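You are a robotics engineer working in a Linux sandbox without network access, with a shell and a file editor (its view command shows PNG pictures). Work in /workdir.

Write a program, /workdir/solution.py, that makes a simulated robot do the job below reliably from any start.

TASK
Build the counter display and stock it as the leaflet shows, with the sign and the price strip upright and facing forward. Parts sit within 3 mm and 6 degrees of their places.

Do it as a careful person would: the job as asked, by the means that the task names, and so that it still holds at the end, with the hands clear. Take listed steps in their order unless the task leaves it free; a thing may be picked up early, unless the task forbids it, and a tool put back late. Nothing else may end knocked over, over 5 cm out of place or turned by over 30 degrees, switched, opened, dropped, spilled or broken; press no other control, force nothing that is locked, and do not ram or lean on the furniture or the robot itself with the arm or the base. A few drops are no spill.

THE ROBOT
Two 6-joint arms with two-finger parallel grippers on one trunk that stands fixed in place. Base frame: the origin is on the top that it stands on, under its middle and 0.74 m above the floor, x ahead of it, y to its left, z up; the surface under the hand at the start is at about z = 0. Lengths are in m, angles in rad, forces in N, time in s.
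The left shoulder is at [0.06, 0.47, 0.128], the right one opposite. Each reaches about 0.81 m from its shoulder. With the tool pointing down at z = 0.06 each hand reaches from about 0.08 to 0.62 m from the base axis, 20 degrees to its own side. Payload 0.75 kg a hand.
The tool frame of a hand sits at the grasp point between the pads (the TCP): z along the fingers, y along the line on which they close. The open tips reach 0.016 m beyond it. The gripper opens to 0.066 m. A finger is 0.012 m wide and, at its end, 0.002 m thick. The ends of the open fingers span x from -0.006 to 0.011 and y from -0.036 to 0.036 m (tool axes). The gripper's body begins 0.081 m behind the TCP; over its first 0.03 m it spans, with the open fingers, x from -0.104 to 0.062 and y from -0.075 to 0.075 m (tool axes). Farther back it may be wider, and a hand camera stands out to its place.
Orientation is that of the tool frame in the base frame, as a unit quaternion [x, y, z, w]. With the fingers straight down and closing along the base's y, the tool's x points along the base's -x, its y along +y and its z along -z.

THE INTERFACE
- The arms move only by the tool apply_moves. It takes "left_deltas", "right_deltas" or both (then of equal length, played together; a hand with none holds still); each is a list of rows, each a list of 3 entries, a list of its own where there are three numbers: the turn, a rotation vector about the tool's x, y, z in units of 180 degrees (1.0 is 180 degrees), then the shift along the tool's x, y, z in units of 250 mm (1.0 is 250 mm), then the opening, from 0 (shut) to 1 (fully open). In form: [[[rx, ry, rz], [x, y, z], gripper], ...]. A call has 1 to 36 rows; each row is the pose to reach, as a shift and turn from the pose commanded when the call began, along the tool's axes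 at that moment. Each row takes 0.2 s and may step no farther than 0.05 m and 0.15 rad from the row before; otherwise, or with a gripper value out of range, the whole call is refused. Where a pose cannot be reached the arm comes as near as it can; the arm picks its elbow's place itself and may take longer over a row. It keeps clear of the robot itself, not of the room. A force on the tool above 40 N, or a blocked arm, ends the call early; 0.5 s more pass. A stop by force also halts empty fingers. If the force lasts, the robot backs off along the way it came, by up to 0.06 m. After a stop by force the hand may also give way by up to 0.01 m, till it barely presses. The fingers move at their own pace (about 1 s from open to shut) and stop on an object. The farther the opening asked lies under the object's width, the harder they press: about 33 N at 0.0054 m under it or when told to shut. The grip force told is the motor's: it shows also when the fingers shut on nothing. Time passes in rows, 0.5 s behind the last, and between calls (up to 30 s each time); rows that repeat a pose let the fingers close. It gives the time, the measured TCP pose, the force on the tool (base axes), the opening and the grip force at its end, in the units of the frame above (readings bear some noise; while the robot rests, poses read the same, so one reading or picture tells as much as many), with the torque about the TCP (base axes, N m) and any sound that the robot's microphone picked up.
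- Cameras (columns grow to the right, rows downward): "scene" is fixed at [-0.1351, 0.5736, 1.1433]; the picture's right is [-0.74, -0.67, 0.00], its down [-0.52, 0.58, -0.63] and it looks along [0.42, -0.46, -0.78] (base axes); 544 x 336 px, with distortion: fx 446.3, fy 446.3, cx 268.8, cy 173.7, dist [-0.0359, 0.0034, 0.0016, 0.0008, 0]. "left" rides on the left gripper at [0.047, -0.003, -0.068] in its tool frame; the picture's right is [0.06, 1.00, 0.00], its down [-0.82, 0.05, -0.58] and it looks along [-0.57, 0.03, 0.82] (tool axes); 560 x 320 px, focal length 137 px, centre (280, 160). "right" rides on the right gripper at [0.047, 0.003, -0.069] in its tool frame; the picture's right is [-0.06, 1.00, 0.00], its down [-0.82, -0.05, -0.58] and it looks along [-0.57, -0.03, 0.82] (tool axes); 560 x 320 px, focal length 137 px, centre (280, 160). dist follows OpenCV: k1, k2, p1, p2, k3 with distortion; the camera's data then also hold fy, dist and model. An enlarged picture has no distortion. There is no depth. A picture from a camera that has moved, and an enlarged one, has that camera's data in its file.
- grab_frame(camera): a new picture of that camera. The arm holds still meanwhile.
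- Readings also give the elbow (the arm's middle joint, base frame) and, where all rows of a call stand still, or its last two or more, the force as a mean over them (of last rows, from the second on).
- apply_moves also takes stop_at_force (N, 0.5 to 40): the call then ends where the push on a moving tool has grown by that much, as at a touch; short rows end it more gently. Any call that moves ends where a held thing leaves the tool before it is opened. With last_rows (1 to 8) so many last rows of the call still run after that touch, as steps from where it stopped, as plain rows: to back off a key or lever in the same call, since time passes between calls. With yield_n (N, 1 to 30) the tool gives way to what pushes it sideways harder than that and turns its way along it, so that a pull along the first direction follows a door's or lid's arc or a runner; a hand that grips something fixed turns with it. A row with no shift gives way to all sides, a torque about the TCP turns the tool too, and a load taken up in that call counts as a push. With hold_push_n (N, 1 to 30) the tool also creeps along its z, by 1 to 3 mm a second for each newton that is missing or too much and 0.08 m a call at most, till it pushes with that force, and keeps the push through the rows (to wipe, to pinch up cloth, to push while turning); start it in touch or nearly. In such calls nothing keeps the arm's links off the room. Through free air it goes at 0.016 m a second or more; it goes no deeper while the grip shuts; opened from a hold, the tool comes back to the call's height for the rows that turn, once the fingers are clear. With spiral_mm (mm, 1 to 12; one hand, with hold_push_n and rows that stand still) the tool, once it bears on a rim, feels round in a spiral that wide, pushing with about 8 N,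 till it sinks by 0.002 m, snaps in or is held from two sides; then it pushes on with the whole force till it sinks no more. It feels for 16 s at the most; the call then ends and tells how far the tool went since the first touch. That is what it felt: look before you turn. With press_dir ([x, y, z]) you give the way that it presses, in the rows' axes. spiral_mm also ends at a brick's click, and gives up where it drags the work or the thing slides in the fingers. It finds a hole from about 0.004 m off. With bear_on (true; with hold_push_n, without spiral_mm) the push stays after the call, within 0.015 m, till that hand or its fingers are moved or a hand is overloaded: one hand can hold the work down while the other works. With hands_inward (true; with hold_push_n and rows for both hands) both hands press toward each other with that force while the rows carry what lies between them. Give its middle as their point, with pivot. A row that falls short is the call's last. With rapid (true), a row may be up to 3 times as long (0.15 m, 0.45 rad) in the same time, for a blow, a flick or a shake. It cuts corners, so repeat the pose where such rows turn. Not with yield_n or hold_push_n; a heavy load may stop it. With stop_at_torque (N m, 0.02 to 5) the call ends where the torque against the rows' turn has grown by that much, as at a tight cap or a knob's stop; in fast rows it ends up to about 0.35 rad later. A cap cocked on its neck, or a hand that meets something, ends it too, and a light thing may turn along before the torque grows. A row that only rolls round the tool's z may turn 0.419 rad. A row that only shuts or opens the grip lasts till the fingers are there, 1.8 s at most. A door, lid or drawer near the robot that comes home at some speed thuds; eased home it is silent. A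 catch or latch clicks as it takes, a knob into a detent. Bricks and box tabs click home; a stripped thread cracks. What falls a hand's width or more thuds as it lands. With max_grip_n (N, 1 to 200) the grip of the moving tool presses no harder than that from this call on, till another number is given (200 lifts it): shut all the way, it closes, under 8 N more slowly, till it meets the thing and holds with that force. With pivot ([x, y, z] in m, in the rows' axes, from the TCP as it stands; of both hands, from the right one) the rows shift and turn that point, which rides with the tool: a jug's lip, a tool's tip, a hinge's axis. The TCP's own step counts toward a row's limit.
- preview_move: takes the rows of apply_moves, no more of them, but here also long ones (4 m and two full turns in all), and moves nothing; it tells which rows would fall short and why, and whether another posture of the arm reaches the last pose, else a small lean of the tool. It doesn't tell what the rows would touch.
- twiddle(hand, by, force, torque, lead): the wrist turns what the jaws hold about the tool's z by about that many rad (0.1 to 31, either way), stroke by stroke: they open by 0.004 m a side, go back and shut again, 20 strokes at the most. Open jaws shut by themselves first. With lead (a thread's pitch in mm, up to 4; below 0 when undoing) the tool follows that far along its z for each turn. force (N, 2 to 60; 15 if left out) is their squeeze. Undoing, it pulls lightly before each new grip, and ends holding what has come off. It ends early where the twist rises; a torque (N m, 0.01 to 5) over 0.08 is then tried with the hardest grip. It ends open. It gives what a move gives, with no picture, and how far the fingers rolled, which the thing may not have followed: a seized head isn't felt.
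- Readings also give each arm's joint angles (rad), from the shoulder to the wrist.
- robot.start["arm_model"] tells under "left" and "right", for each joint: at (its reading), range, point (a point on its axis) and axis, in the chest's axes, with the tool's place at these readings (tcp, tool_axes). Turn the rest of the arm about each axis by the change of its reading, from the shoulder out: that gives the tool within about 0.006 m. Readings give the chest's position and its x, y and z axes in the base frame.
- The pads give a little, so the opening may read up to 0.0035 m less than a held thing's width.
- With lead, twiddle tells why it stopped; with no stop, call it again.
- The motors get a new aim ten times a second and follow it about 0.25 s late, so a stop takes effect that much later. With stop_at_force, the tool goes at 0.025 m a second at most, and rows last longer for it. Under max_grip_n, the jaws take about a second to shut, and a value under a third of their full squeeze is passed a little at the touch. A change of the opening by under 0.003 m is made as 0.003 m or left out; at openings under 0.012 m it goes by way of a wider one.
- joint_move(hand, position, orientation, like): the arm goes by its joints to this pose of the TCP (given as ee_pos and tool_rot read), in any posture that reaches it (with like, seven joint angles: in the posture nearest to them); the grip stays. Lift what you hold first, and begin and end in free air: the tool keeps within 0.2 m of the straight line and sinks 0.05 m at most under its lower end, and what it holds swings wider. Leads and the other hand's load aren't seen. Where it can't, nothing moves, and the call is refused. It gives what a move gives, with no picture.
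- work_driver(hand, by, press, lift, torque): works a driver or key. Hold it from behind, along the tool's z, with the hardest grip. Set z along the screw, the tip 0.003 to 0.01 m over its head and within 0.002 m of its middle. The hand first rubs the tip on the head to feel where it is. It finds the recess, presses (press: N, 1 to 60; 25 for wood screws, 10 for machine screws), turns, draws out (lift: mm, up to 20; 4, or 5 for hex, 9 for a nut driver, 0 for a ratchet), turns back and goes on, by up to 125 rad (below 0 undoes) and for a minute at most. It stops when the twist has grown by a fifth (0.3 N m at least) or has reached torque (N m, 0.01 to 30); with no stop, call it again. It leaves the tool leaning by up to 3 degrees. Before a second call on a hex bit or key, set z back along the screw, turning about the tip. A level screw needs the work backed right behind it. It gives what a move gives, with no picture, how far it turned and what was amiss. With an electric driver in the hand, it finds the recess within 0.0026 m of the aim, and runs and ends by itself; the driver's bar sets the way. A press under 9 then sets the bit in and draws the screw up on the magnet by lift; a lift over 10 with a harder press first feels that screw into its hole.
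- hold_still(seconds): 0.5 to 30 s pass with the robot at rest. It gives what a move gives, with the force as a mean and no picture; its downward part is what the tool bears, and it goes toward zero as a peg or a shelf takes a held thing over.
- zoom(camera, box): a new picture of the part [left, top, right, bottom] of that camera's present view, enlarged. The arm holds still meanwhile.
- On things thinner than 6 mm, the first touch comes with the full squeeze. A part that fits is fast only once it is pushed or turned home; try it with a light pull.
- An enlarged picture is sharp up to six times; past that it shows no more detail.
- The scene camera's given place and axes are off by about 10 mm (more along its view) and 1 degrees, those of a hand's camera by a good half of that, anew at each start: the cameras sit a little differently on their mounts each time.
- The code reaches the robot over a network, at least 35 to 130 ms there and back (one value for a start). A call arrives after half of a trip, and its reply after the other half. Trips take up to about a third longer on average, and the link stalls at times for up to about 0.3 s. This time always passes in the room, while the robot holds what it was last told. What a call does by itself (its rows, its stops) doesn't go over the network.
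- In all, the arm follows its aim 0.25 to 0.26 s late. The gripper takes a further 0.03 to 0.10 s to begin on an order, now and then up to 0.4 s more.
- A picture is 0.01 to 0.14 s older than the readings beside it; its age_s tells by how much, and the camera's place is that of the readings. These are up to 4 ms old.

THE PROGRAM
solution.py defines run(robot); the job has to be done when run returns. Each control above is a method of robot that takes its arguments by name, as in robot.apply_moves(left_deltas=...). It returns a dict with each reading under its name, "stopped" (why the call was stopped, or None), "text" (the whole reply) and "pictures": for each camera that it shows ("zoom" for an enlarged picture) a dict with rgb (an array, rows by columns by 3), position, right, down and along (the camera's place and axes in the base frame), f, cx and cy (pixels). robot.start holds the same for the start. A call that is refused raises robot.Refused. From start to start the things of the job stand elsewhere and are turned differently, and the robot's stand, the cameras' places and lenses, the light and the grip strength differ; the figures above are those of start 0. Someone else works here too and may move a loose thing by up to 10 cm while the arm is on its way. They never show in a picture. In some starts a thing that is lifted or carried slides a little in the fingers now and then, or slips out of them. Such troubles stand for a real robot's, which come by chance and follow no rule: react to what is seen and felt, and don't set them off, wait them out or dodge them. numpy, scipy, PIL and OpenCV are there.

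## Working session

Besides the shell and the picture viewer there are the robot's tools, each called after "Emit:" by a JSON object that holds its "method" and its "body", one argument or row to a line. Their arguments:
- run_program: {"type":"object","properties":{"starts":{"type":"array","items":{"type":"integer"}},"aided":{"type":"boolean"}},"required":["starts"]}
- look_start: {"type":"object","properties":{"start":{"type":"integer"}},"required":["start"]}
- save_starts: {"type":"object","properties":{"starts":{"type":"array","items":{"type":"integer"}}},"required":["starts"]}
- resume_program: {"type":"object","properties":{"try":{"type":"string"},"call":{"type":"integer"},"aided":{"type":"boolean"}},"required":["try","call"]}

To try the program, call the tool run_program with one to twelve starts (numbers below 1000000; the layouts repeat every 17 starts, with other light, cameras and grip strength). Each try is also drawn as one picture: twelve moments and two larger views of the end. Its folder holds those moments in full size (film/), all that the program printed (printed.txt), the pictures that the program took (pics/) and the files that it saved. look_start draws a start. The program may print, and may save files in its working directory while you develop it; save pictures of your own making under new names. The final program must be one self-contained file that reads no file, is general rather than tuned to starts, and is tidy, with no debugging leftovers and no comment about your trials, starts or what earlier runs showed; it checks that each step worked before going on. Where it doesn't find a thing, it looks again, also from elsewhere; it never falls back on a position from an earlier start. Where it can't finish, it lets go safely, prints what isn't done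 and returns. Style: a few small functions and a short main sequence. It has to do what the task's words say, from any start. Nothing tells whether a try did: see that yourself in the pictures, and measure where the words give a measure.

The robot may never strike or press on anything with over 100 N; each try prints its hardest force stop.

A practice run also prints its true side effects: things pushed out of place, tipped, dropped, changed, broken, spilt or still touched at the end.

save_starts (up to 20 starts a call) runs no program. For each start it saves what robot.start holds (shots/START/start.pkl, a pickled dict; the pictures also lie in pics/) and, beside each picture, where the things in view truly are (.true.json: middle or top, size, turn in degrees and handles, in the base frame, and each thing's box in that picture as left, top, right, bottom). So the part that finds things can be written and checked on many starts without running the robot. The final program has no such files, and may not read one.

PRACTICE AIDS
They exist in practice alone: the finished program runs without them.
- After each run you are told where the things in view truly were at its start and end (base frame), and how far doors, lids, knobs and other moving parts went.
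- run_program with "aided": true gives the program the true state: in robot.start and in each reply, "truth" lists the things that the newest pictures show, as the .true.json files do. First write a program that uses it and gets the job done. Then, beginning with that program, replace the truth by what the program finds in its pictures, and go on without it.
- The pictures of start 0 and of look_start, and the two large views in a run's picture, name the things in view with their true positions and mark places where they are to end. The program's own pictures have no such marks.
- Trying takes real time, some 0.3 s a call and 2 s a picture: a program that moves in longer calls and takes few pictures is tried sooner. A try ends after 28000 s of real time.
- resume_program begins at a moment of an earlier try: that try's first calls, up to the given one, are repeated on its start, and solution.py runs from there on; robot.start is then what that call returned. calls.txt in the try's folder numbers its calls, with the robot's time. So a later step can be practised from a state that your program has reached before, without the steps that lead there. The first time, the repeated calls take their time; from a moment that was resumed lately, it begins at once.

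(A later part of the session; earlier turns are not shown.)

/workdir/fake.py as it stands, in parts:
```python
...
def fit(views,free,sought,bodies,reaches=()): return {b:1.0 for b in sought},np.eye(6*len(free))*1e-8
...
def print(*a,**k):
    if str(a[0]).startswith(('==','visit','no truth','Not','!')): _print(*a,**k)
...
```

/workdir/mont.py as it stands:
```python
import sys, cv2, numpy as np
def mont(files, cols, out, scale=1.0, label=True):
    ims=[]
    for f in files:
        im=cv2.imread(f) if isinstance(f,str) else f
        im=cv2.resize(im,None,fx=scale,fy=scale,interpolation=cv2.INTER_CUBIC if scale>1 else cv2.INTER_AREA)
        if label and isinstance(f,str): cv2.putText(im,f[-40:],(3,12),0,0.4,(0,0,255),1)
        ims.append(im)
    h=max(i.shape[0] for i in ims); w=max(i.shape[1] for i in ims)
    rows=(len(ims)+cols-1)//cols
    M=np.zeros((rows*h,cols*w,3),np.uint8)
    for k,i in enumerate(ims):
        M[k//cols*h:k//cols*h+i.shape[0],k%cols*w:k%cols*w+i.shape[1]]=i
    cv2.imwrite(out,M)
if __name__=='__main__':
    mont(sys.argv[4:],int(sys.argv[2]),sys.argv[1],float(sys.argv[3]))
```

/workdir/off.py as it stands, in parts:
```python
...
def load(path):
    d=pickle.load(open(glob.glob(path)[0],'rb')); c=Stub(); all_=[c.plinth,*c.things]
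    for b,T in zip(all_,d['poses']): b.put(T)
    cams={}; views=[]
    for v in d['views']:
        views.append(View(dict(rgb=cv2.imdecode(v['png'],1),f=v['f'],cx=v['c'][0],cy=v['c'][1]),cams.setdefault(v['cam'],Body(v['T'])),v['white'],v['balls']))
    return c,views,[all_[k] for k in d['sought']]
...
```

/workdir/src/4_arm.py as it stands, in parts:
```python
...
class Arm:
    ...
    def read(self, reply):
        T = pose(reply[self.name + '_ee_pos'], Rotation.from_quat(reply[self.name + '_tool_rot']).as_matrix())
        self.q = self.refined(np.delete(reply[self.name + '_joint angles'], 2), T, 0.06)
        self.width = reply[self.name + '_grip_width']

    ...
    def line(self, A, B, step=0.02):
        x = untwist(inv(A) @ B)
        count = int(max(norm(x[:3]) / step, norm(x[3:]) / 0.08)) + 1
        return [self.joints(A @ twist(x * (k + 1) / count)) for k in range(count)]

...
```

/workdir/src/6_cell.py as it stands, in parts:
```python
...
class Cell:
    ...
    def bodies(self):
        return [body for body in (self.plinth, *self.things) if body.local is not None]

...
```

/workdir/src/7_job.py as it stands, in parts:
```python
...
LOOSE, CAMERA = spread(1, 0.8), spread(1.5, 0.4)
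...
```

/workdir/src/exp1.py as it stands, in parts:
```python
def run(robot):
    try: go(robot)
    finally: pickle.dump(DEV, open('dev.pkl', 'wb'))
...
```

View /workdir/runs/014_start13/film.png

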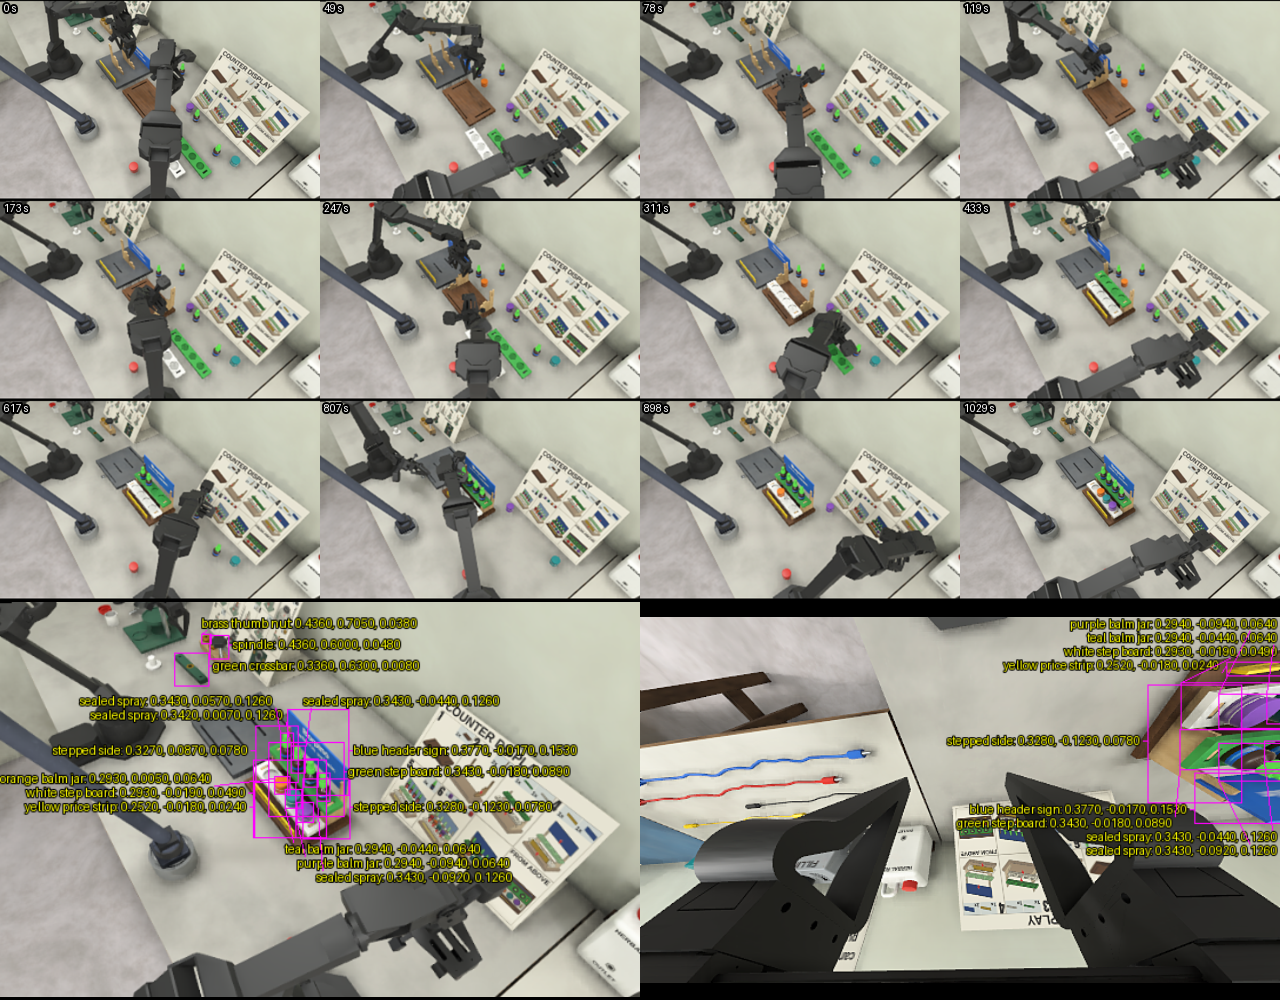

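```bash
cd /workdir; grep -v '^cal\|^search' runs/014_start13/printed.txt | grep -v '^  held -\?[1-9]' | cut -c1-110 | head -150
```

```text
== right side left 0.07 tilt 20 [ 8.  0. 60.] [ 1.06  0.37  1.62 -0.35  1.02  1.26]
pick look 0.87 [0.0 -1.4 -0.0 | -0.0 -0.0 0.3]
pick look 0.89 [-0.2 -0.1 0.2 | -0.0 -0.0 -0.2]
grip 0.0048 [0.8 0.1 0.1 | 0.1 0.2 -0.1]
  held 0 [-1.8 0.3 0.6 | -0.1 1.7 -0.3] right side 0.82 
  held 0 [-0.6 0.1 -1.6 | 0.1 -0.2 0.1] right side 0.85 
  held 0 [1.7 0.4 0.8 | 0.2 -1.3 0.0] right side 0.83  plinth 0.92 [0.0 -0.3 0.0 | 0.0 -0.0 -0.1]
heights 19.1 20.6 [0.6 2.9 19.9 | 0.6 -1.0 0.2]
peck [-1.4 0.5 1.6 | 0.2 0.1 0.3] [0.1 0.1 -4.3 | 0.0 0.0 -0.3]
  held 0 [-0.0 0.1 -0.1 | 0.0 0.3 -0.1] right side 0.84  plinth 0.89 [0.5 0.4 0.0 | 0.0 -0.0 0.1]
heights -0.3 -0.1 [0.6 -0.6 -0.2 | -0.0 0.1 0.0]
== right side right 1.19 tilt 40 [ 8.  0. 60.] [ 1.15  0.25  1.95 -0.87  0.86  1.7 ]
pick look 0.77 [-1.7 -0.6 0.0 | -0.0 0.0 0.5]
pick look 0.81 [-0.7 -0.0 -0.0 | -0.0 0.0 -0.2]
grip 0.005 [0.1 2.0 0.4 | -0.3 -0.0 0.4]
  held 0 [-2.2 1.3 0.7 | 0.4 1.1 -0.4] right side 0.86 
  held 0 [0.2 0.4 -0.0 | 0.2 -0.1 0.0] right side 0.81 
  held 0 [3.5 -1.2 -1.1 | -0.6 -0.8 -0.9] right side 0.90  plinth 0.95 [-0.4 2.8 0.0 | 0.0 0.0 0.0]
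heights 16.6 17.4 [1.9 -6.5 17.0 | -0.9 -0.5 -0.9]
peck [-1.4 0.1 1.5 | 0.1 0.3 0.1] [0.2 1.4 -0.0 | 0.3 -0.4 0.4]
peck [-1.4 -1.0 3.7 | 0.1 0.3 -0.1] [-0.6 -1.2 -5.5 | -0.0 0.1 -0.0]
  held 0 [-0.1 0.1 0.1 | 0.2 0.3 0.1] right side 0.89  plinth 0.91 [-0.2 -0.4 0.0 | -0.0 0.0 -0.0]
heights 0.2 0.4 [0.1 -0.4 0.3 | 0.3 0.1 0.1]
== left side left 0.0 tilt 0 [ 8.  0. 60.] [0.93 0.47 1.41 0.01 1.27 0.96]
pick look 0.8 [0.1 -1.4 0.1 | -0.0 -0.0 0.2]
pick look 0.9 [-0.2 -0.1 0.1 | -0.0 0.0 -0.2]
grip 0.0048 [-0.4 0.2 1.2 | -0.0 0.0 0.0]
  held 0 [-2.8 0.1 -0.2 | -0.2 2.4 -0.1] left side 0.80 
  held 0 [-0.0 0.2 1.2 | 0.2 0.0 -0.0] left side 0.80 
  held 0 [2.1 0.4 -0.7 | 0.0 -2.3 -0.2] left side 0.79  plinth 0.93 [0.4 -0.3 0.0 | -0.0 -0.0 0.0] right side 
heights 16.1 19.1 [1.1 1.8 17.6 | 0.6 -1.9 -0.4]
peck [-0.4 -0.5 3.5 | 0.1 0.1 -0.3] [0.4 0.5 -3.7 | -0.2 -0.0 0.0]
  held 0 [0.3 0.1 0.4 | -0.0 -0.0 -0.1] left side 0.82  plinth 0.93 [0.2 0.7 0.0 | -0.0 0.0 0.0] right side 0.
heights 0.1 0.2 [0.7 -0.6 0.2 | -0.2 -0.0 -0.0]
== white board right 0.32 tilt 0 [ 0.  0. 10.] [ 1.08  0.61  1.22  0.03  1.33 -0.52]
pick look 0.74 [-0.3 0.0 1.5 | 0.1 -0.0 0.1]
pick look 0.87 [0.0 -0.2 0.7 | -0.0 -0.0 -0.1]
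grip 0.0476 [1.2 0.8 0.6 | 0.2 0.3 -0.2]
  held 0 [-0.5 -0.5 0.3 | -0.3 0.1 -0.3] white board 0.76 
  held 0 [0.1 -0.1 0.1 | 0.1 -0.2 0.1] white board 0.95 
  held 0 [0.1 0.7 -0.7 | 0.1 -0.4 -0.1] white board 0.96  plinth 0.76 [-0.2 -0.7 0.0 | -0.0 -0.0 -0.0] right s
heights 13.2 15.0 [-6.0 -0.5 14.1 | -0.4 -0.3 -0.0]
peck [-0.4 -0.7 -1.2 | -0.3 0.0 0.2] [-0.5 -1.1 -7.7 | -0.4 0.2 -0.1]
  held 0 [0.1 -0.1 0.1 | 0.1 0.1 -0.1] white board 0.97  plinth 0.78 [-0.1 -0.2 0.0 | -0.0 0.0 -0.0] right sid
heights 0.4 0.6 [0.2 -0.1 0.5 | 0.0 0.1 -0.2]
== green board right 0.43 tilt 5 [ 0.  0. 10.] [ 0.98  0.62  1.07  0.08  1.4  -0.63]
pick look 0.83 [0.2 0.5 1.5 | 0.2 -0.0 0.3]
pick look 0.87 [-0.2 -0.1 0.7 | 0.2 0.0 -0.0]
grip 0.0473 [-0.8 -0.1 1.3 | -0.1 -0.0 0.1]
  held 0 [-0.4 0.5 0.2 | -0.1 -0.4 -0.0] green board 0.83 
  held 0 [-0.1 -0.2 -0.1 | 0.2 0.2 0.1] green board 0.94 
  held 0 [-0.2 0.5 -0.6 | 0.1 0.3 -0.0] green board 0.94  plinth 0.81 [-0.7 -0.2 -0.0 | -0.0 -0.0 0.1] right s
heights 13.3 16.0 [-7.1 -1.9 14.7 | -0.5 0.6 -0.2]
peck [0.0 0.2 1.3 | -0.3 -0.1 0.2] [-1.2 1.0 -2.8 | -0.1 0.0 0.1]
  held 0 [-0.2 0.1 0.1 | -0.0 0.1 -0.1] green board 0.91  plinth 0.91 [-0.0 0.2 -0.0 | -0.0 -0.0 -0.0] right s
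heights -0.3 0.7 [-0.5 -0.3 0.2 | 0.2 0.1 0.0]
== price strip left 0.97 tilt 0 [ 0.  0. 34.] [ 1.19  0.68  1.14  0.01  1.34 -0.35]
pick look 0.93 [1.4 -1.6 0.1 | -0.0 0.0 -0.0]
pick look 0.87 [-0.1 0.1 0.0 | -0.0 0.0 0.0]
grip 0.0028 [0.1 -0.1 0.7 | -0.0 -0.2 -0.3]
  held 0 [0.1 -2.7 -1.3 | -0.1 0.0 -0.2] price strip 0.85 
  held 0 [0.1 2.3 1.0 | 0.0 0.1 0.1] price strip 0.74 
  held 0 [0.4 4.1 -0.6 | 0.3 0.4 0.1] price strip 0.93  plinth 0.54 [1.3 0.6 0.0 | -0.0 0.0 -0.1] right side 0
heights 18.5 19.6 [-5.0 4.0 19.1 | 0.3 0.5 0.4]
peck [-0.2 1.2 0.9 | 0.4 0.1 -0.0] [0.7 -1.1 -2.0 | -0.2 -0.1 -0.0]
peck [-0.3 1.0 -0.0 | 0.3 0.3 0.0] [1.6 -0.8 -1.3 | -0.1 -0.3 -0.0]
peck [-0.3 0.6 -0.2 | 0.3 0.1 0.0] [1.1 -1.0 -2.1 | -0.1 -0.4 0.0]
  held 0 [0.5 -0.8 0.6 | 0.1 -0.5 -0.1] price strip 0.95  plinth 0.62 [0.7 0.9 0.0 | 0.0 0.0 0.3] right side 0
heights 12.4 13.1 [0.6 -2.8 12.8 | -0.2 -0.8 -0.4]
peck [-0.4 1.4 -1.1 | 0.6 0.0 0.0] [0.6 -1.2 -1.5 | -0.2 -0.3 0.0]
peck [-0.1 0.7 1.0 | 0.3 -0.1 0.0] [0.4 -1.9 -2.2 | -0.4 0.1 -0.0]
  held 0 [0.3 -0.3 0.2 | -1.5 -0.2 0.2] price strip 0.92  plinth 0.60 [0.4 0.5 0.0 | 0.0 0.0 0.1] right side 0
heights 7.3 13.4 [0.3 -2.7 10.4 | -1.9 -0.4 -0.0]
peck [0.7 0.8 1.8 | 0.1 -0.2 -0.0] [1.2 -0.4 -1.4 | -0.1 -0.3 -0.0]
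peck [-0.6 0.1 2.2 | 0.2 0.2 0.0] [0.4 -1.1 -1.5 | -0.1 -0.1 -0.0]
peck [-0.1 -0.2 0.6 | 0.2 0.2 -0.0] [1.6 -0.4 -1.4 | -0.2 -0.4 -0.1]
  held 0 [0.4 0.5 0.2 | 0.1 -0.1 -0.0] price strip 0.93  plinth 0.60 [-0.0 0.2 0.0 | 0.0 0.0 0.1] right side 0
heights 12.5 13.4 [1.6 -0.7 12.9 | -0.3 -0.3 -0.2]
peck [0.4 0.6 2.2 | 0.1 -0.1 -0.2] [0.4 -0.4 -2.8 | -0.1 -0.1 -0.1]
  held 0 [0.4 0.1 -0.4 | 0.1 -0.5 0.1] price strip 0.92  plinth 0.59 [0.1 0.2 0.0 | 0.0 0.0 -0.0] right side 0
heights 6.9 7.4 [0.3 -0.7 7.2 | -0.1 -0.5 -0.1]
== sign left 0.28 tilt 40 [ 0.  0. 76.] [ 0.82  0.42  1.24  0.55  1.01 -0.9 ]
pick look 0.91 [1.7 -3.7 0.1 | -0.0 0.0 -0.1]
pick look 0.8 [-0.1 -2.5 0.0 | -0.0 0.0 0.2]
grip 0.0028 [0.6 0.7 -0.3 | -0.1 -0.1 0.0]
  held 0 [0.2 -1.5 1.8 | -0.9 0.1 -0.2] sign 0.50 
  held 0 [0.0 1.0 -0.5 | 0.7 0.0 -0.1] sign 0.55 
  held 0 [0.8 7.4 -0.6 | -0.2 -0.6 -0.2] sign 0.91  plinth 0.67 [-2.2 -1.9 0.0 | 0.0 -0.0 -0.4] right side 0.8
heights 43.2 44.5 [3.5 10.8 43.9 | 0.3 -0.2 0.3]
peck [-0.7 -0.2 1.8 | -0.0 0.5 0.1] [-0.1 0.3 -2.7 | 0.1 -0.1 0.2]
  held 0 [-0.1 -0.6 0.7 | 0.2 0.1 0.0] sign 0.90  plinth 0.56 [0.1 -1.2 0.0 | 0.0 0.0 0.1] right side 0.81 [0.
heights 0.2 0.6 [-0.3 1.9 0.4 | -0.1 0.1 -0.0]
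== spray left 0.07 tilt 20 [ 0.  0. 29.] [ 1.08  0.4   1.39 -0.32  1.22  1.21]
pick look 0.28 [1.0 1.6 0.0 | 0.0 0.0 0.0]
pick look 0.41 [-0.4 -0.0 0.1 | -0.0 0.0 1.3]
grip 0.0286 [-1.0 1.0 -1.0 | 0.1 -0.1 0.4]
  held 0 [-0.3 0.4 -1.5 | 0.2 2.6 0.0] spray 0.56 
  held 0 [1.6 0.1 0.6 | -0.1 -2.4 -0.0] spray 0.51 
  held 0 [-1.6 0.1 0.8 | -0.3 -0.8 0.1] spray 0.59  plinth 0.64 [-0.2 0.9 -0.0 | 0.0 -0.0 -0.0] right side 0.8
heights 14.1 14.2 [-2.9 -1.2 14.1 | -0.2 0.0 0.1]
peck [-0.6 0.4 2.2 | -0.0 0.1 0.3] [0.3 0.2 -3.6 | -0.1 0.2 0.2]
  held 0 [-0.2 -0.2 0.1 | -0.4 0.2 -0.1] spray 0.58  plinth 0.64 [-0.0 0.5 -0.0 | 0.0 -0.0 0.0] right side 0.8
heights -1.9 -1.6 [0.1 -0.8 -1.7 | -0.3 0.5 0.1]
== spray left 0.48 tilt 40 [ 0.  0. 29.] [ 1.26  0.68  1.04 -0.69  1.5   1.73]
pick look 0.45 [0.8 -0.2 0.1 | -0.0 0.0 2.4]
pick look 0.45 [0.3 -0.2 -0.4 | -0.0 -0.0 0.7]
grip 0.0286 [0.5 -0.7 -0.2 | 0.1 0.2 -0.3]
  held 0 [3.0 0.1 -0.4 | 0.0 -3.3 0.0] spray 0.53 
  held 0 [-0.7 0.3 -0.2 | 0.3 0.8 0.0] spray 0.53 
  held 0 [-0.3 0.2 1.5 | -0.1 -0.1 0.0] spray 0.62  plinth 0.66 [0.2 -0.0 -0.0 | 0.0 -0.0 -0.1] right side 0.8
heights 15.2 15.4 [-1.0 0.5 15.3 | 0.3 0.3 0.1]
peck [-1.4 -0.0 2.9 | 0.1 0.1 0.3] [0.7 0.4 -3.4 | -0.1 -0.0 0.0]
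  held 0 [-1.4 0.4 -0.5 | 0.3 2.9 0.0] spray 0.74  plinth 0.67 [0.3 -0.1 -0.0 | -0.0 -0.0 -0.0] right side 0.8
heights -1.3 0.0 [-0.4 0.7 -0.6 | 0.1 2.6 0.3]
== spray right 0.24 tilt 20 [ 0.  0. 29.] [ 1.03  0.36  1.46 -0.17  1.04  0.56]
pick look 0.25 [-0.3 -0.4 -0.0 | 0.0 0.0 -0.6]
pick look 0.3 [0.7 0.2 0.1 | 0.0 0.0 -2.2]
grip 0.0288 [0.9 0.6 0.5 | 0.0 0.2 -0.0]
  held 0 [1.9 0.1 -1.4 | -0.3 0.5 0.0] spray 0.51 
  held 0 [-1.5 0.4 2.0 | 0.1 -1.7 -0.1] spray 0.45 
  held 0 [-1.1 0.1 -0.2 | -0.0 0.5 -0.0] spray 0.51  plinth 0.65 [-0.3 -0.3 0.0 | -0.0 -0.0 0.1] right side 0.
heights 10.4 11.1 [-1.9 -1.1 10.7 | 0.0 1.2 0.0]
peck [-0.9 0.3 -2.6 | -0.3 0.6 0.0] [-0.3 0.0 -6.2 | -0.1 0.3 0.1]
  held 0 [-0.7 0.0 -0.0 | -0.1 0.2 -0.3] spray 0.53  plinth 0.67 [0.1 0.1 0.0 | 0.0 0.0 0.0] right side 0.72 [
heights -1.2 -1.0 [-0.4 -1.0 -1.1 | 0.0 0.3 -0.5]
== spray right 0.24 tilt 30 [ 0.  0. 29.] [ 1.01  0.15  1.82 -0.33  0.75  0.67]
pick look 0.4 [1.1 -0.0 -0.1 | -0.0 0.0 -0.4]
pick look 0.46 [0.4 0.1 -0.0 | -0.0 0.0 2.0]
grip 0.0288 [-0.5 -0.2 -0.2 | -0.0 0.0 0.2]
  held 0 [2.7 0.1 0.5 | -0.3 0.0 0.1] spray 0.54 
  held 0 [-0.4 -0.2 0.4 | -0.5 -3.4 -0.1] spray 0.55 
  held 0 [-2.0 0.2 1.2 | 0.2 0.5 0.0] spray 0.54  plinth 0.63 [0.2 -0.8 0.0 | 0.0 -0.0 -0.0] right side 0.75 [
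heights 16.5 16.8 [-0.6 1.2 16.7 | 0.1 0.5 0.0]
peck [-0.3 -1.5 1.6 | -0.2 0.2 -0.4] [0.4 -0.6 -4.4 | -0.2 0.1 0.0]
  held 0 [-1.0 -0.1 -0.8 | -0.0 1.5 -0.1] spray 0.63  plinth 0.64 [0.0 0.3 0.0 | -0.0 -0.0 -0.0] right side 0.
heights -1.8 -1.0 [-0.4 -0.9 -1.4 | -0.2 1.4 -0.1]
== red jar right 0.18 tilt 30 [ 0.  0. 25.] [ 1.26  0.56  1.32 -0.42  0.92  0.92]
pick look 0.0 [0.0 -0.0 0.0 | 0.0 0.0 0.0]
pick look 0.0 [0.0 -0.0 0.0 | 0.0 0.0 0.0]
grip 0.0 [-0.0 -0.6 -0.1 | 0.1 -0.0 0.2]
  held 0 [0.0 -0.0 0.0 | 0.0 -0.0 0.0] red jar 0.00 
  held 0 [-0.6 -0.0 3.6 | 0.0 3.2 0.0] red jar 0.04 
  held 0 [-0.9 1.8 -6.0 | 0.7 5.6 -0.0] red jar 0.16  plinth 0.64 [0.9 -1.8 0.0 | -0.0 -0.0 -0.0] right side 0
heights 6.3 6.9 [0.3 -0.9 6.6 | 0.1 1.0 -0.9]
peck [2.1 -2.6 -6.0 | -0.6 0.6 -0.1] [0.1 -2.4 -12.1 | -0.3 0.9 -0.5]
  held 0 [0.2 0.5 -1.6 | 0.1 -9.9 -0.0] red jar 0.12  plinth 0.75 [-0.3 0.6 0.0 | -0.0 -0.0 0.1] right side 0.
heights -10.7 -1.0 [3.5 -1.0 -5.9 | -1.2 -15.8 -0.6]
== orange jar left 0.83 tilt 30 [ 0.  0. 25.] [ 1.29  0.72  1.05 -0.5   1.54  1.91]
pick look 0.54 [1.7 1.0 -0.4 | -0.0 0.0 -1.9]
pick look 0.61 [0.8 -0.3 -0.0 | 0.0 -0.0 -0.3]
```

```bash
cd /workdir; nproc; free -g | head -2; ls runs/014_start13 | head -80 | tr '\n' ' '; ls runs/014_start13/pics | wc -l; ls -l --time-style=full-iso runs/014_start13/fit0[0-9].jpg | head; awk '{print $2, $3}' runs/014_start13/calls.txt | head -5; sed -n 100,140p runs/014_start13/calls.txt | cut -c1-150
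```

```text
2
               total        used        free      shared  buff/cache   available
Mem:               3           0           3           0           0           3
calls.txt dev.pkl film film.png fit00.jpg fit00.pkl fit01.jpg fit01.pkl fit02.jpg fit02.pkl fit03.jpg fit03.pkl fit04.jpg fit04.pkl fit05.jpg fit05.pkl fit06.jpg fit06.pkl fit07.jpg fit07.pkl fit08.jpg fit08.pkl fit09.jpg fit09.pkl fit10.jpg fit10.pkl fit11.jpg fit11.pkl fit12.jpg fit12.pkl fit13.jpg fit13.pkl fit14.jpg fit14.pkl fit15.jpg fit15.pkl fit16.jpg fit16.pkl fit17.jpg fit17.pkl fit18.jpg fit18.pkl fit19.jpg fit19.pkl fit20.jpg fit20.pkl fit21.jpg fit21.pkl fit22.jpg fit22.pkl fit23.jpg fit23.pkl fit24.jpg fit24.pkl fit25.jpg fit25.pkl fit26.jpg fit26.pkl fit27.jpg fit27.pkl fit28.jpg fit28.pkl fit29.jpg fit29.pkl fit30.jpg fit30.pkl fit31.jpg fit31.pkl fit32.jpg fit32.pkl fit33.jpg fit33.pkl fit34.jpg fit34.pkl fit35.jpg fit35.pkl fit36.jpg fit36.pkl fit37.jpg fit37.pkl 402
-rw-r--r-- 1 agent agent  73450 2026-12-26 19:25:48.144470039 +0000 runs/014_start13/fit00.jpg
-rw-r--r-- 1 agent agent  76049 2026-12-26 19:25:53.750195415 +0000 runs/014_start13/fit01.jpg
-rw-r--r-- 1 agent agent 280768 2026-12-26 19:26:09.134996384 +0000 runs/014_start13/fit02.jpg
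-rw-r--r-- 1 agent agent 266843 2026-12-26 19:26:15.866996630 +0000 runs/014_start13/fit03.jpg
-rw-r--r-- 1 agent agent  75541 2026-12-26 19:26:38.831332428 +0000 runs/014_start13/fit04.jpg
-rw-r--r-- 1 agent agent  72567 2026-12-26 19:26:41.435269593 +0000 runs/014_start13/fit05.jpg
-rw-r--r-- 1 agent agent 311462 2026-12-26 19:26:51.486997932 +0000 runs/014_start13/fit06.jpg
-rw-r--r-- 1 agent agent 293488 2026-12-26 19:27:00.290998254 +0000 runs/014_start13/fit07.jpg
-rw-r--r-- 1 agent agent  69444 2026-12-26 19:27:22.042618803 +0000 runs/014_start13/fit08.jpg
-rw-r--r-- 1 agent agent  68896 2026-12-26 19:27:26.462174309 +0000 runs/014_start13/fit09.jpg
0.1 s
0.4 s
1.4 s
5.0 s
5.9 s
100 188.2 s zoom
101 189.9 s apply_moves
102 191.7 s apply_moves
103 193.7 s apply_moves
104 198.7 s apply_moves
105 206.5 s apply_moves
106 210.9 s apply_moves
107 212.3 s apply_moves
108 212.5 s zoom
109 214.0 s apply_moves
110 214.1 s zoom
111 215.3 s apply_moves
112 216.3 s apply_moves
113 217.5 s apply_moves
114 219.1 s apply_moves
115 219.1 s zoom
116 223.6 s apply_moves
117 223.7 s zoom
118 225.2 s apply_moves
119 233.3 s apply_moves
120 235.9 s apply_moves
121 236.0 s zoom
122 236.1 s zoom
123 236.1 s zoom
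124 236.2 s zoom
125 237.9 s apply_moves
126 239.3 s apply_moves
127 240.7 s apply_moves
128 240.7 s zoom
129 240.8 s zoom
130 240.9 s zoom
131 240.9 s zoom
132 243.8 s apply_moves
133 245.6 s apply_moves
134 247.0 s apply_moves
135 252.2 s apply_moves
136 260.2 s apply_moves
137 264.8 s apply_moves
138 265.6 s apply_moves
139 265.7 s zoom
140 267.1 s apply_moves
```

```bash
cd /workdir; ls -l --time-style=full-iso runs/014_start13/fit*.jpg | awk '{print $7, $9}' | sed 's/\.[0-9]* .*fit/ /;s/.jpg//' | tr '\n' ';'; echo; du -sh runs; df -h /workdir | tail -1; python3 - <<'E'
import cv2,numpy as np
ims=[cv2.imread('runs/014_start13/fit%02d.jpg'%k) for k in range(31,40)]
print([i.shape for i in ims])
E
```

```text
19:25:48 00;19:25:53 01;19:26:09 02;19:26:15 03;19:26:38 04;19:26:41 05;19:26:51 06;19:27:00 07;19:27:22 08;19:27:26 09;19:27:39 10;19:27:45 11;19:28:10 12;19:28:18 13;19:28:27 14;19:28:35 15;19:28:57 16;19:29:11 17;19:29:28 18;19:29:37 19;19:29:56 20;19:30:02 21;19:30:13 22;19:30:27 23;19:30:39 24;19:30:52 25;19:31:02 26;19:31:19 27;19:31:23 28;19:31:34 29;19:31:44 30;19:32:08 31;19:32:16 32;19:32:40 33;19:33:09 34;19:33:45 35;19:33:54 36;19:34:19 37;19:34:38 38;19:35:04 39;19:35:11 40;19:35:38 41;19:36:12 42;19:36:52 43;19:37:00 44;19:37:24 45;19:37:54 46;19:38:34 47;19:38:38 48;19:38:59 49;19:39:16 50;19:39:56 51;19:40:10 52;19:40:29 53;19:40:39 54;19:41:15 55;19:41:26 56;19:41:44 57;19:41:53 58;19:42:27 59;19:42:33 60;19:42:55 61;19:43:07 62;
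274M	runs
/dev/vda        252G  1.7G   80G   3% /
[(640, 1120, 3), (640, 1120, 3), (1280, 2240, 3), (1280, 2240, 3), (640, 1120, 3), (640, 1120, 3), (1280, 2240, 3), (1280, 2240, 3), (640, 1120, 3)]
```

```bash
cd /workdir; python3 - <<'E'
import cv2,numpy as np
a=[cv2.imread('runs/014_start13/fit%02d.jpg'%k) for k in (32,33)]
b=cv2.imread('runs/014_start13/fit34.jpg')
im=np.vstack([np.hstack(a),b])
cv2.imwrite('tmp/a.png',cv2.resize(im,None,fx=0.8,fy=0.8,interpolation=cv2.INTER_AREA))
E
```

```text
Traceback (most recent call last):
  File "<stdin>", line 4, in <module>
ValueError: all the input array dimensions except for the concatenation axis must match exactly, but along dimension 0, the array at index 0 has size 640 and the array at index 1 has size 1280
```

View /workdir/tmp/a.png

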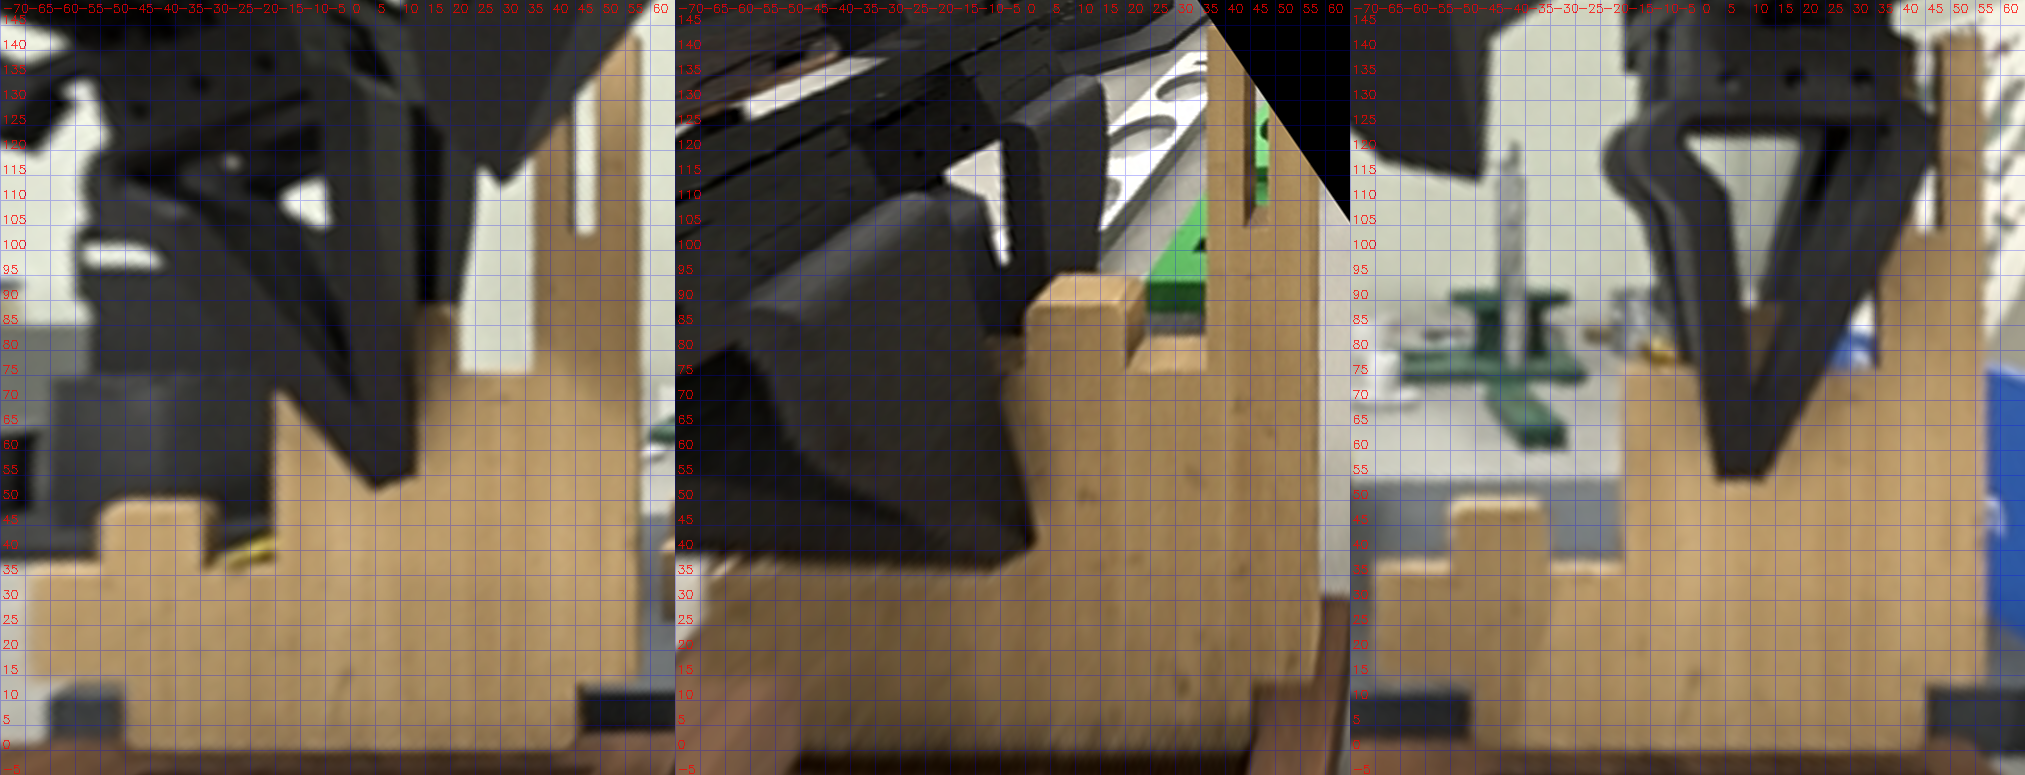

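```bash
cd /workdir; python3 - <<'E'
import cv2,numpy as np
a=[cv2.imread('runs/014_start13/fit%02d.jpg'%k) for k in (31,32)]
b=cv2.imread('runs/014_start13/fit33.jpg')
im=np.vstack([np.hstack(a),b])
cv2.imwrite('tmp/a.png',cv2.resize(im,None,fx=0.8,fy=0.8,interpolation=cv2.INTER_AREA))
E
```

```text
(no output)
```

View /workdir/tmp/a.png

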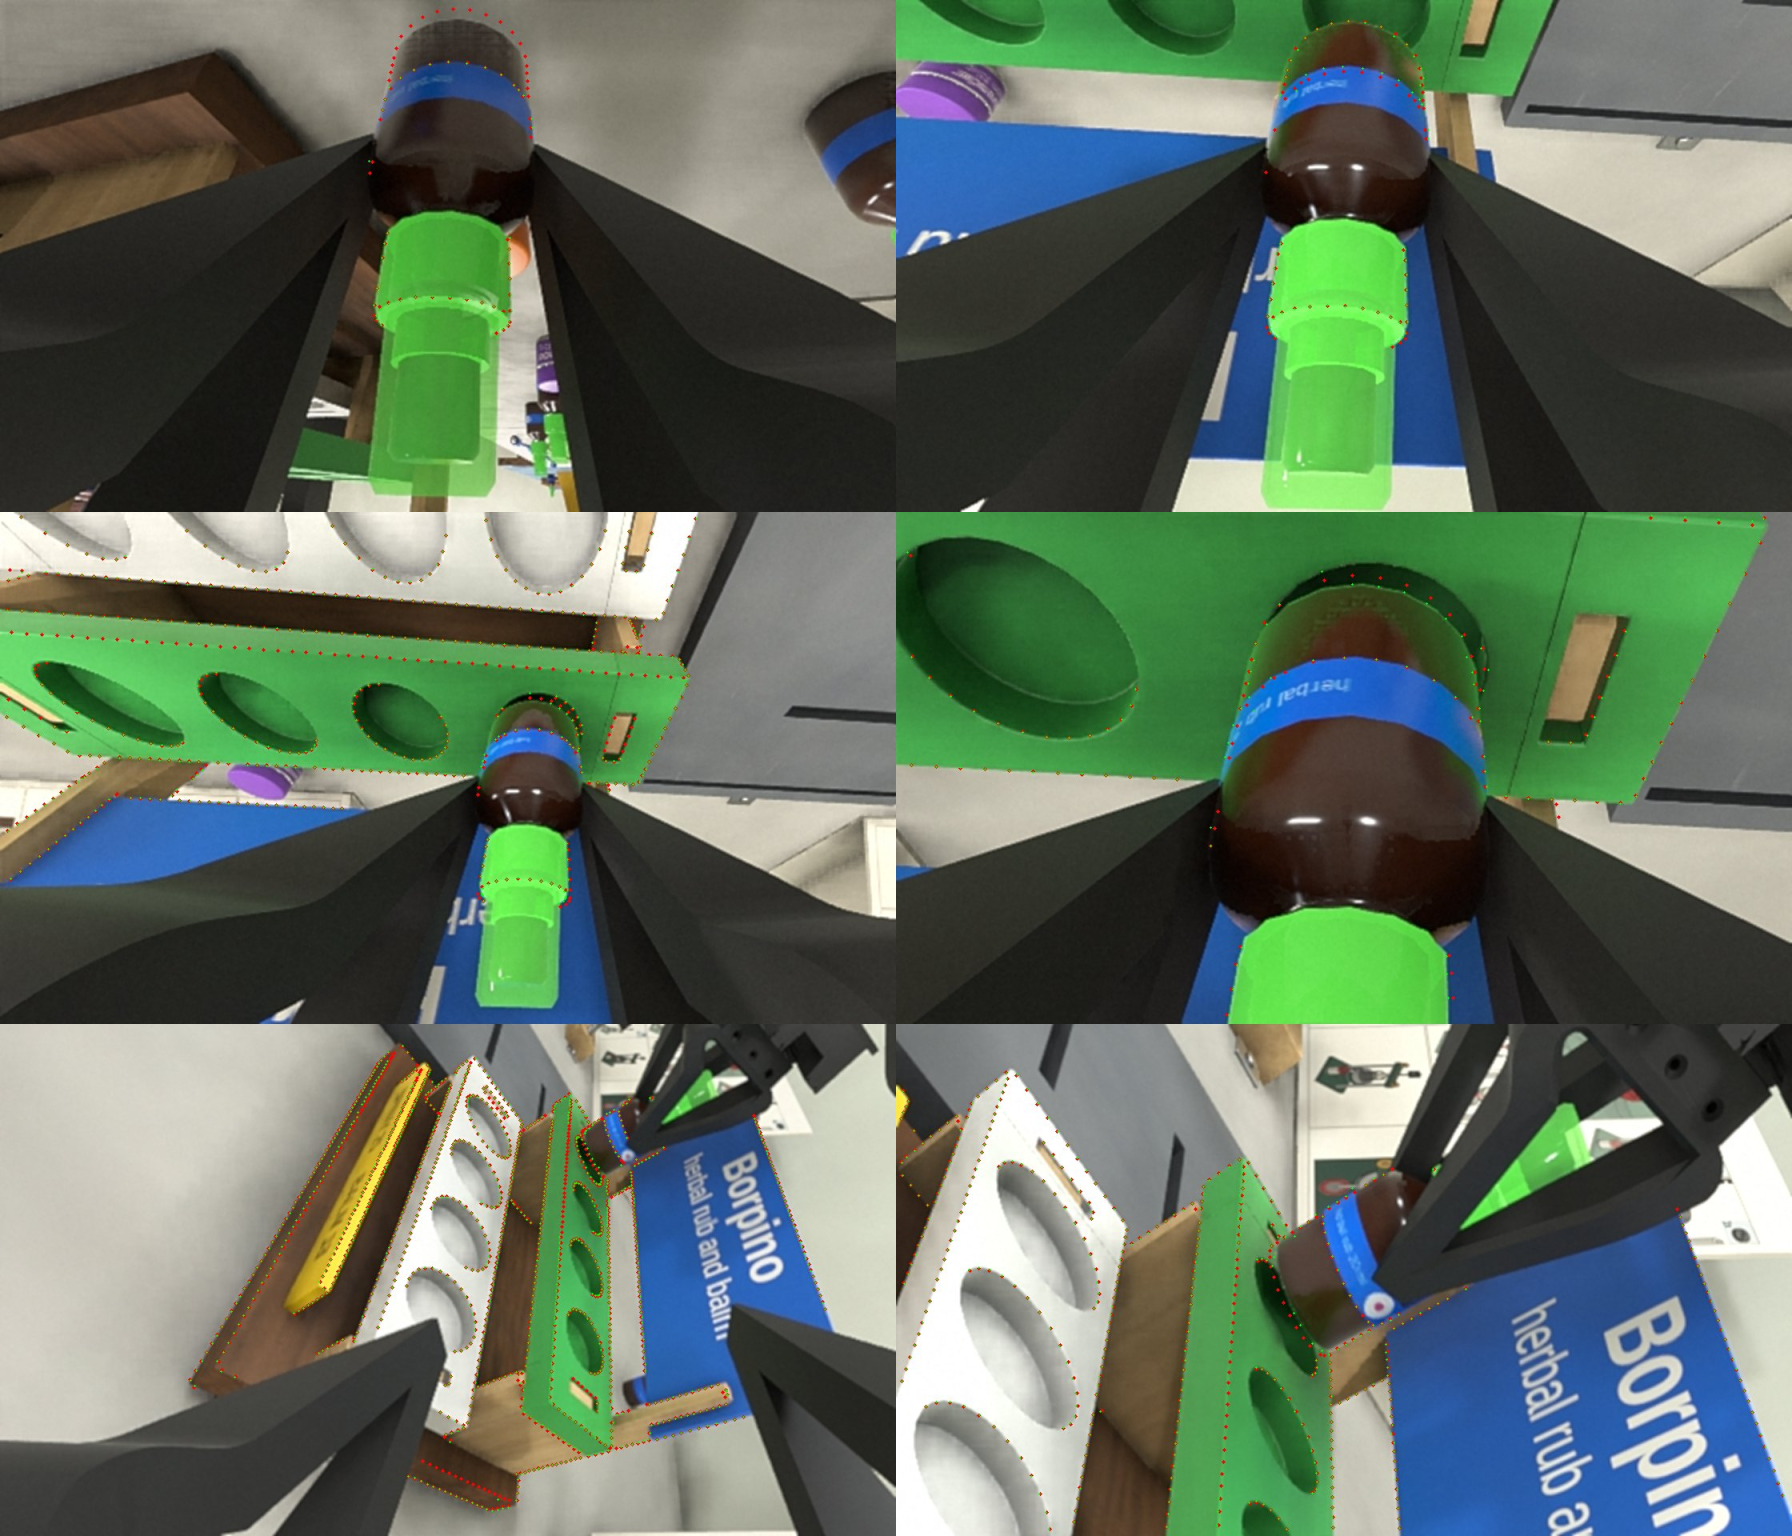

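```bash
cd /workdir; cat off.py fake.py; ls tmp | head -50
```

```text
"""offline helpers: exec(open('off.py').read())"""
import glob,json,time
from mont import mont
exec(open('solution.py').read())
class Stub:
    def __init__(s): s.plinth=Body(None,PLINTH); s.things=parts_of_display()
    bodies=Cell.bodies
def load(path):
    d=pickle.load(open(glob.glob(path)[0],'rb')); c=Stub(); all_=[c.plinth,*c.things]
    for b,T in zip(all_,d['poses']): b.put(T)
    cams={}; views=[]
    for v in d['views']:
        views.append(View(dict(rgb=cv2.imdecode(v['png'],1),f=v['f'],cx=v['c'][0],cy=v['c'][1]),cams.setdefault(v['cam'],Body(v['T'])),v['white'],v['balls']))
    return c,views,[all_[k] for k in d['sought']]
def rectify(v,F,ur,vr,res,grid=0.005):
    us=np.arange(ur[0],ur[1],res); vs=np.arange(vr[1],vr[0],-res)
    X=apply(F,np.stack(np.broadcast_arrays(us[None,:],0,vs[:,None]),-1)); uv=(v.project(X)[0]-0.5).astype(np.float32)
    im=cv2.remap(v.rgb,uv[...,0],uv[...,1],cv2.INTER_CUBIC)[...,::-1].copy(); g=im.copy()
    for u in np.arange(np.ceil(ur[0]/grid)*grid,ur[1],grid):
        x=int(round((u-ur[0])/res)); cv2.line(g,(x,0),(x,len(vs)),(255,0,0),1); cv2.putText(im,'%d'%round(u*1000),(x+2,12),0,0.4,(0,0,255),1)
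    for w in np.arange(np.ceil(vr[0]/grid)*grid,vr[1],grid):
        y=int(round((vr[1]-w)/res)); cv2.line(g,(0,y),(len(us),y),(255,0,0),1); cv2.putText(im,'%d'%round(w*1000),(2,y-2),0,0.4,(0,0,255),1)
    return cv2.addWeighted(im,0.75,g,0.25,0)
"""offline kinematic dry run: python3 fake.py start..."""
import sys,json,time,pickle
exec(open('solution.py').read())
class Fake:
    class Refused(Exception): pass
    def __init__(s,n):
        s.start=pickle.load(open(f'shots/{n}/start.pkl','rb')); s.calls=0; s.rows=0
        tr={}
        for c in ('scene','left','right'):
            for t in json.load(open(f'shots/{n}/pics/000_{c}.true.json'))['things']: tr[t['name'],tuple(t['centre'])]=t
        s.start['truth']=list(tr.values()); s.A={h:Arm(s,h) for h in ('left','right')}; s.w={h:0.066 for h in s.A}; s.cmd={h:a.q.copy() for h,a in s.A.items()}
    def reply(s):
        r=dict(s.start); r['text']=''
        for h,a in s.A.items():
            q=s.cmd[h]; T=a.forward(q); r[h+'_ee_pos']=T[:3,3]; r[h+'_tool_rot']=Rotation.from_matrix(T[:3,:3]).as_quat(); r[h+'_joint angles']=np.insert(q,2,0); r[h+'_grip_width']=s.w[h]
        return r
    def apply_moves(s,**k):
        s.calls+=1
        for h,a in s.A.items():
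            if h+'_deltas' in k:
                T=a.forward(s.cmd[h]); last=np.eye(4); s.rows+=len(k[h+'_deltas'])
                for r,x,g in k[h+'_deltas']:
                    D=twist(np.r_[np.array(x)*.25,np.array(r)*np.pi]); d=untwist(inv(last)@D); last=D
                    assert norm(d[:3])<0.05 and norm(d[3:])<0.15,d
                s.cmd[h]=a.joints(T@D); s.w[h]=g*0.066 if g>0 else s.held
        return s.reply()
    def joint_move(s,hand,like,**k): s.cmd[hand]=np.delete(like,2); return s.reply()
    def grab_frame(s,camera):
        a=s.A[camera]; T=a.forward(s.cmd[camera])@a.mount
        return {'pictures':{camera:dict(s.start['pictures'][camera],position=T[:3,3],right=T[:3,0],down=T[:3,1],along=T[:3,2])}}
    def zoom(s,camera,box): return {'pictures':{'zoom':s.grab_frame(camera)['pictures'][camera]}}
def fit(views,free,sought,bodies,reaches=()): return {b:1.0 for b in sought},np.eye(6*len(free))*1e-8
def dev_show(*a,**k): pass
def sight(self,arm):
    P=[t for t in self.robot.start['truth'] if t['name']=='display plinth'][0]; self.plinth.put(pose((*P['centre'][:2],0))); arm.lag*=0; arm.sightings.append((arm.q,0,0))
Cell.sight_plinth=sight
_pick=Builder.pick
def pick(self,arm,thing,*a): self.robot.held=thing.thickness-0.0012; return _pick(self,arm,thing,*a)
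Builder.pick=pick
_print=print
def print(*a,**k):
    if str(a[0]).startswith(('==','visit','no truth','Not','!')): _print(*a,**k)
for n in sys.argv[1:]:
    f=Fake(int(n)); t=time.time(); _print('START',n)
    try: run(f)
    except Trouble as e: _print('TROUBLE',e)
    _print('calls',f.calls,'rows',f.rows,'cpu %.0f'%(time.time()-t))
a.png
b.png
col.py
pnp_006_start13.pkl
prof.py
t1.py
t2.py
```

```bash
cd /workdir; cat > tmp/p1.py <<'E'
exec(open('off.py').read())
import cProfile,pstats
c,views,sought=load('runs/014*/fit57.pkl')
print(len(views),len(sought))
free={v.camera:CAMERA for v in views}|{b:LOOSE for b in sought}
cProfile.run('fit(views,free,sought,c.bodies(),(9,6,4,2.5,1.5,1))','tmp/prof')
pstats.Stats('tmp/prof').sort_stats('cumtime').print_stats(14)
E
python3 - < tmp/p1.py | cut -c1-150; python3 -m cProfile -o tmp/prof fake.py 13 | tail -3; python3 -c "
import pstats; pstats.Stats('tmp/prof').sort_stats('cumtime').print_stats(28)" | cut -c1-150 | tail -32
```

```text
4 8
Sat Dec 26 19:47:00 2026    tmp/prof

         790219 function calls in 1.971 seconds

   Ordered by: cumulative time
   List reduced from 137 to 14 due to restriction <14>

   ncalls  tottime  percall  cumtime  percall filename:lineno(function)
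        1    0.000    0.000    1.971    1.971 {built-in method builtins.exec}
        1    0.000    0.000    1.971    1.971 <string>:1(<module>)
        1    0.033    0.033    1.971    1.971 <string>:273(fit)
      192    0.031    0.000    1.818    0.009 <string>:249(edges)
      192    0.019    0.000    1.310    0.007 <string>:232(outline)
      192    0.437    0.002    1.219    0.006 <string>:175(cast)
    27504    0.613    0.000    0.613    0.000 {method 'reduce' of 'numpy.ufunc' objects}
      610    0.301    0.000    0.386    0.001 <string>:209(likeness)
     7476    0.003    0.000    0.256    0.000 {method 'max' of 'numpy.ndarray' objects}
     7314    0.003    0.000    0.255    0.000 {method 'min' of 'numpy.ndarray' objects}


== teal jar right 0.18 tilt 30 [ 0.  0. 25.] [ 1.21  0.27  1.81 -0.51  0.71  1.01]
== purple jar right 0.16 tilt 30 [ 0.  0. 25.] [ 1.16  0.14  2.   -0.52  0.64  1.  ]
calls 272 rows 2627 cpu 44

   ncalls  tottime  percall  cumtime  percall filename:lineno(function)
    510/1    0.015    0.000   43.969   43.969 {built-in method builtins.exec}
        1    0.000    0.000   43.969   43.969 fake.py:1(<module>)
        1    0.000    0.000   43.588   43.588 <string>:926(run)
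        1    0.000    0.000   43.585   43.585 <string>:929(go)
       15    0.002    0.000   30.739    2.049 <string>:871(move)
       29    0.073    0.003   19.694    0.679 <string>:752(plan)
    25968    0.241    0.000   19.330    0.001 <string>:742(station)
    36138    0.025    0.000   15.232    0.000 {built-in method builtins.min}
    56510    0.049    0.000   15.207    0.000 <string>:749(<genexpr>)
    64026    6.244    0.000   14.566    0.000 <string>:563(gap)
       15    0.019    0.001   10.939    0.729 <string>:797(watch)
       80    0.002    0.000   10.199    0.127 <string>:593(travel)
       80    0.026    0.000    9.209    0.115 <string>:614(route)
    65772    0.706    0.000    8.880    0.000 <string>:422(balls)
     1680    0.076    0.000    8.207    0.005 <string>:604(clear)
     1106    0.001    0.000    7.345    0.007 {built-in method builtins.next}
     1532    0.004    0.000    7.345    0.005 <string>:625(<genexpr>)
     5027    0.049    0.000    6.579    0.001 <string>:673(in_sight)
    64026    6.396    0.000    6.396    0.000 {method 'reduceat' of 'numpy.ufunc' objects}
     5027    2.736    0.001    6.054    0.001 <string>:175(cast)
     9588    0.033    0.000    5.801    0.001 <string>:600(gap)
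     3574    0.323    0.000    5.006    0.001 <string>:658(viewpoints)
   138843    1.418    0.000    4.871    0.000 <string>:398(forward)
    93079    1.789    0.000    4.615    0.000 <string>:411(joints)
       15    0.000    0.000    4.048    0.270 fake.py:38(pick)
       15    0.001    0.000    4.048    0.270 <string>:773(pick)
   105232    0.186    0.000    3.917    0.000 <string>:404(tool)
        2    0.028    0.014    2.854    1.427 <string>:716(calibrate)
```

```bash
cd /workdir; cat > tmp/lag.py <<'E'
exec(open('off.py').read())
import sys
M=[]
for p in sorted(glob.glob('runs/014*/dev.pkl')): M+=pickle.load(open(p,'rb'))['moves']
print(len(M))
H,W=260,420
im=np.full((H*6,W*4,3),255,np.uint8)
for c,arm in enumerate(('left','right')):
  for j in range(6):
    for k in range(2):
      x0,y0=W*(2*c+k),H*j
      cv2.rectangle(im,(x0,y0),(x0+W-1,y0+H-1),(0,0,0),1)
      sc=4 if j==1 else 8
      zero=y0+(H-50 if j==1 else H//2+20)
      for v in range(-50,60,5): 
          if y0<zero-v*sc<y0+H: cv2.line(im,(x0,zero-v*sc),(x0+W,zero-v*sc),(200,200,200) if v else (0,0,0),1)
      for i,m in enumerate(M):
        if m['arm']!=arm or m['run'][j]<0.004: continue
        q=m['q']; a=q[1]+q[2]
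        pitch=a+q[4]*np.cos(q[3])
        reach=(0.3*np.sin(q[1])+0.06*np.cos(q[1])+0.3*np.sin(a)*0.8+0.1*np.sin(pitch))
        x=reach/0.6 if k==0 else i/len(M)
        col=((0,0,255) if m['way'][j]>0 else (255,0,0))
        cv2.circle(im,(int(x0+x*W),int(zero-(q[j]-m['aim'][j])*1e3*sc)),3,col,-1 if m['free'] else 1)
cv2.imwrite('tmp/a.png',im)
E
python3 - < tmp/lag.py
```

```text
238
```

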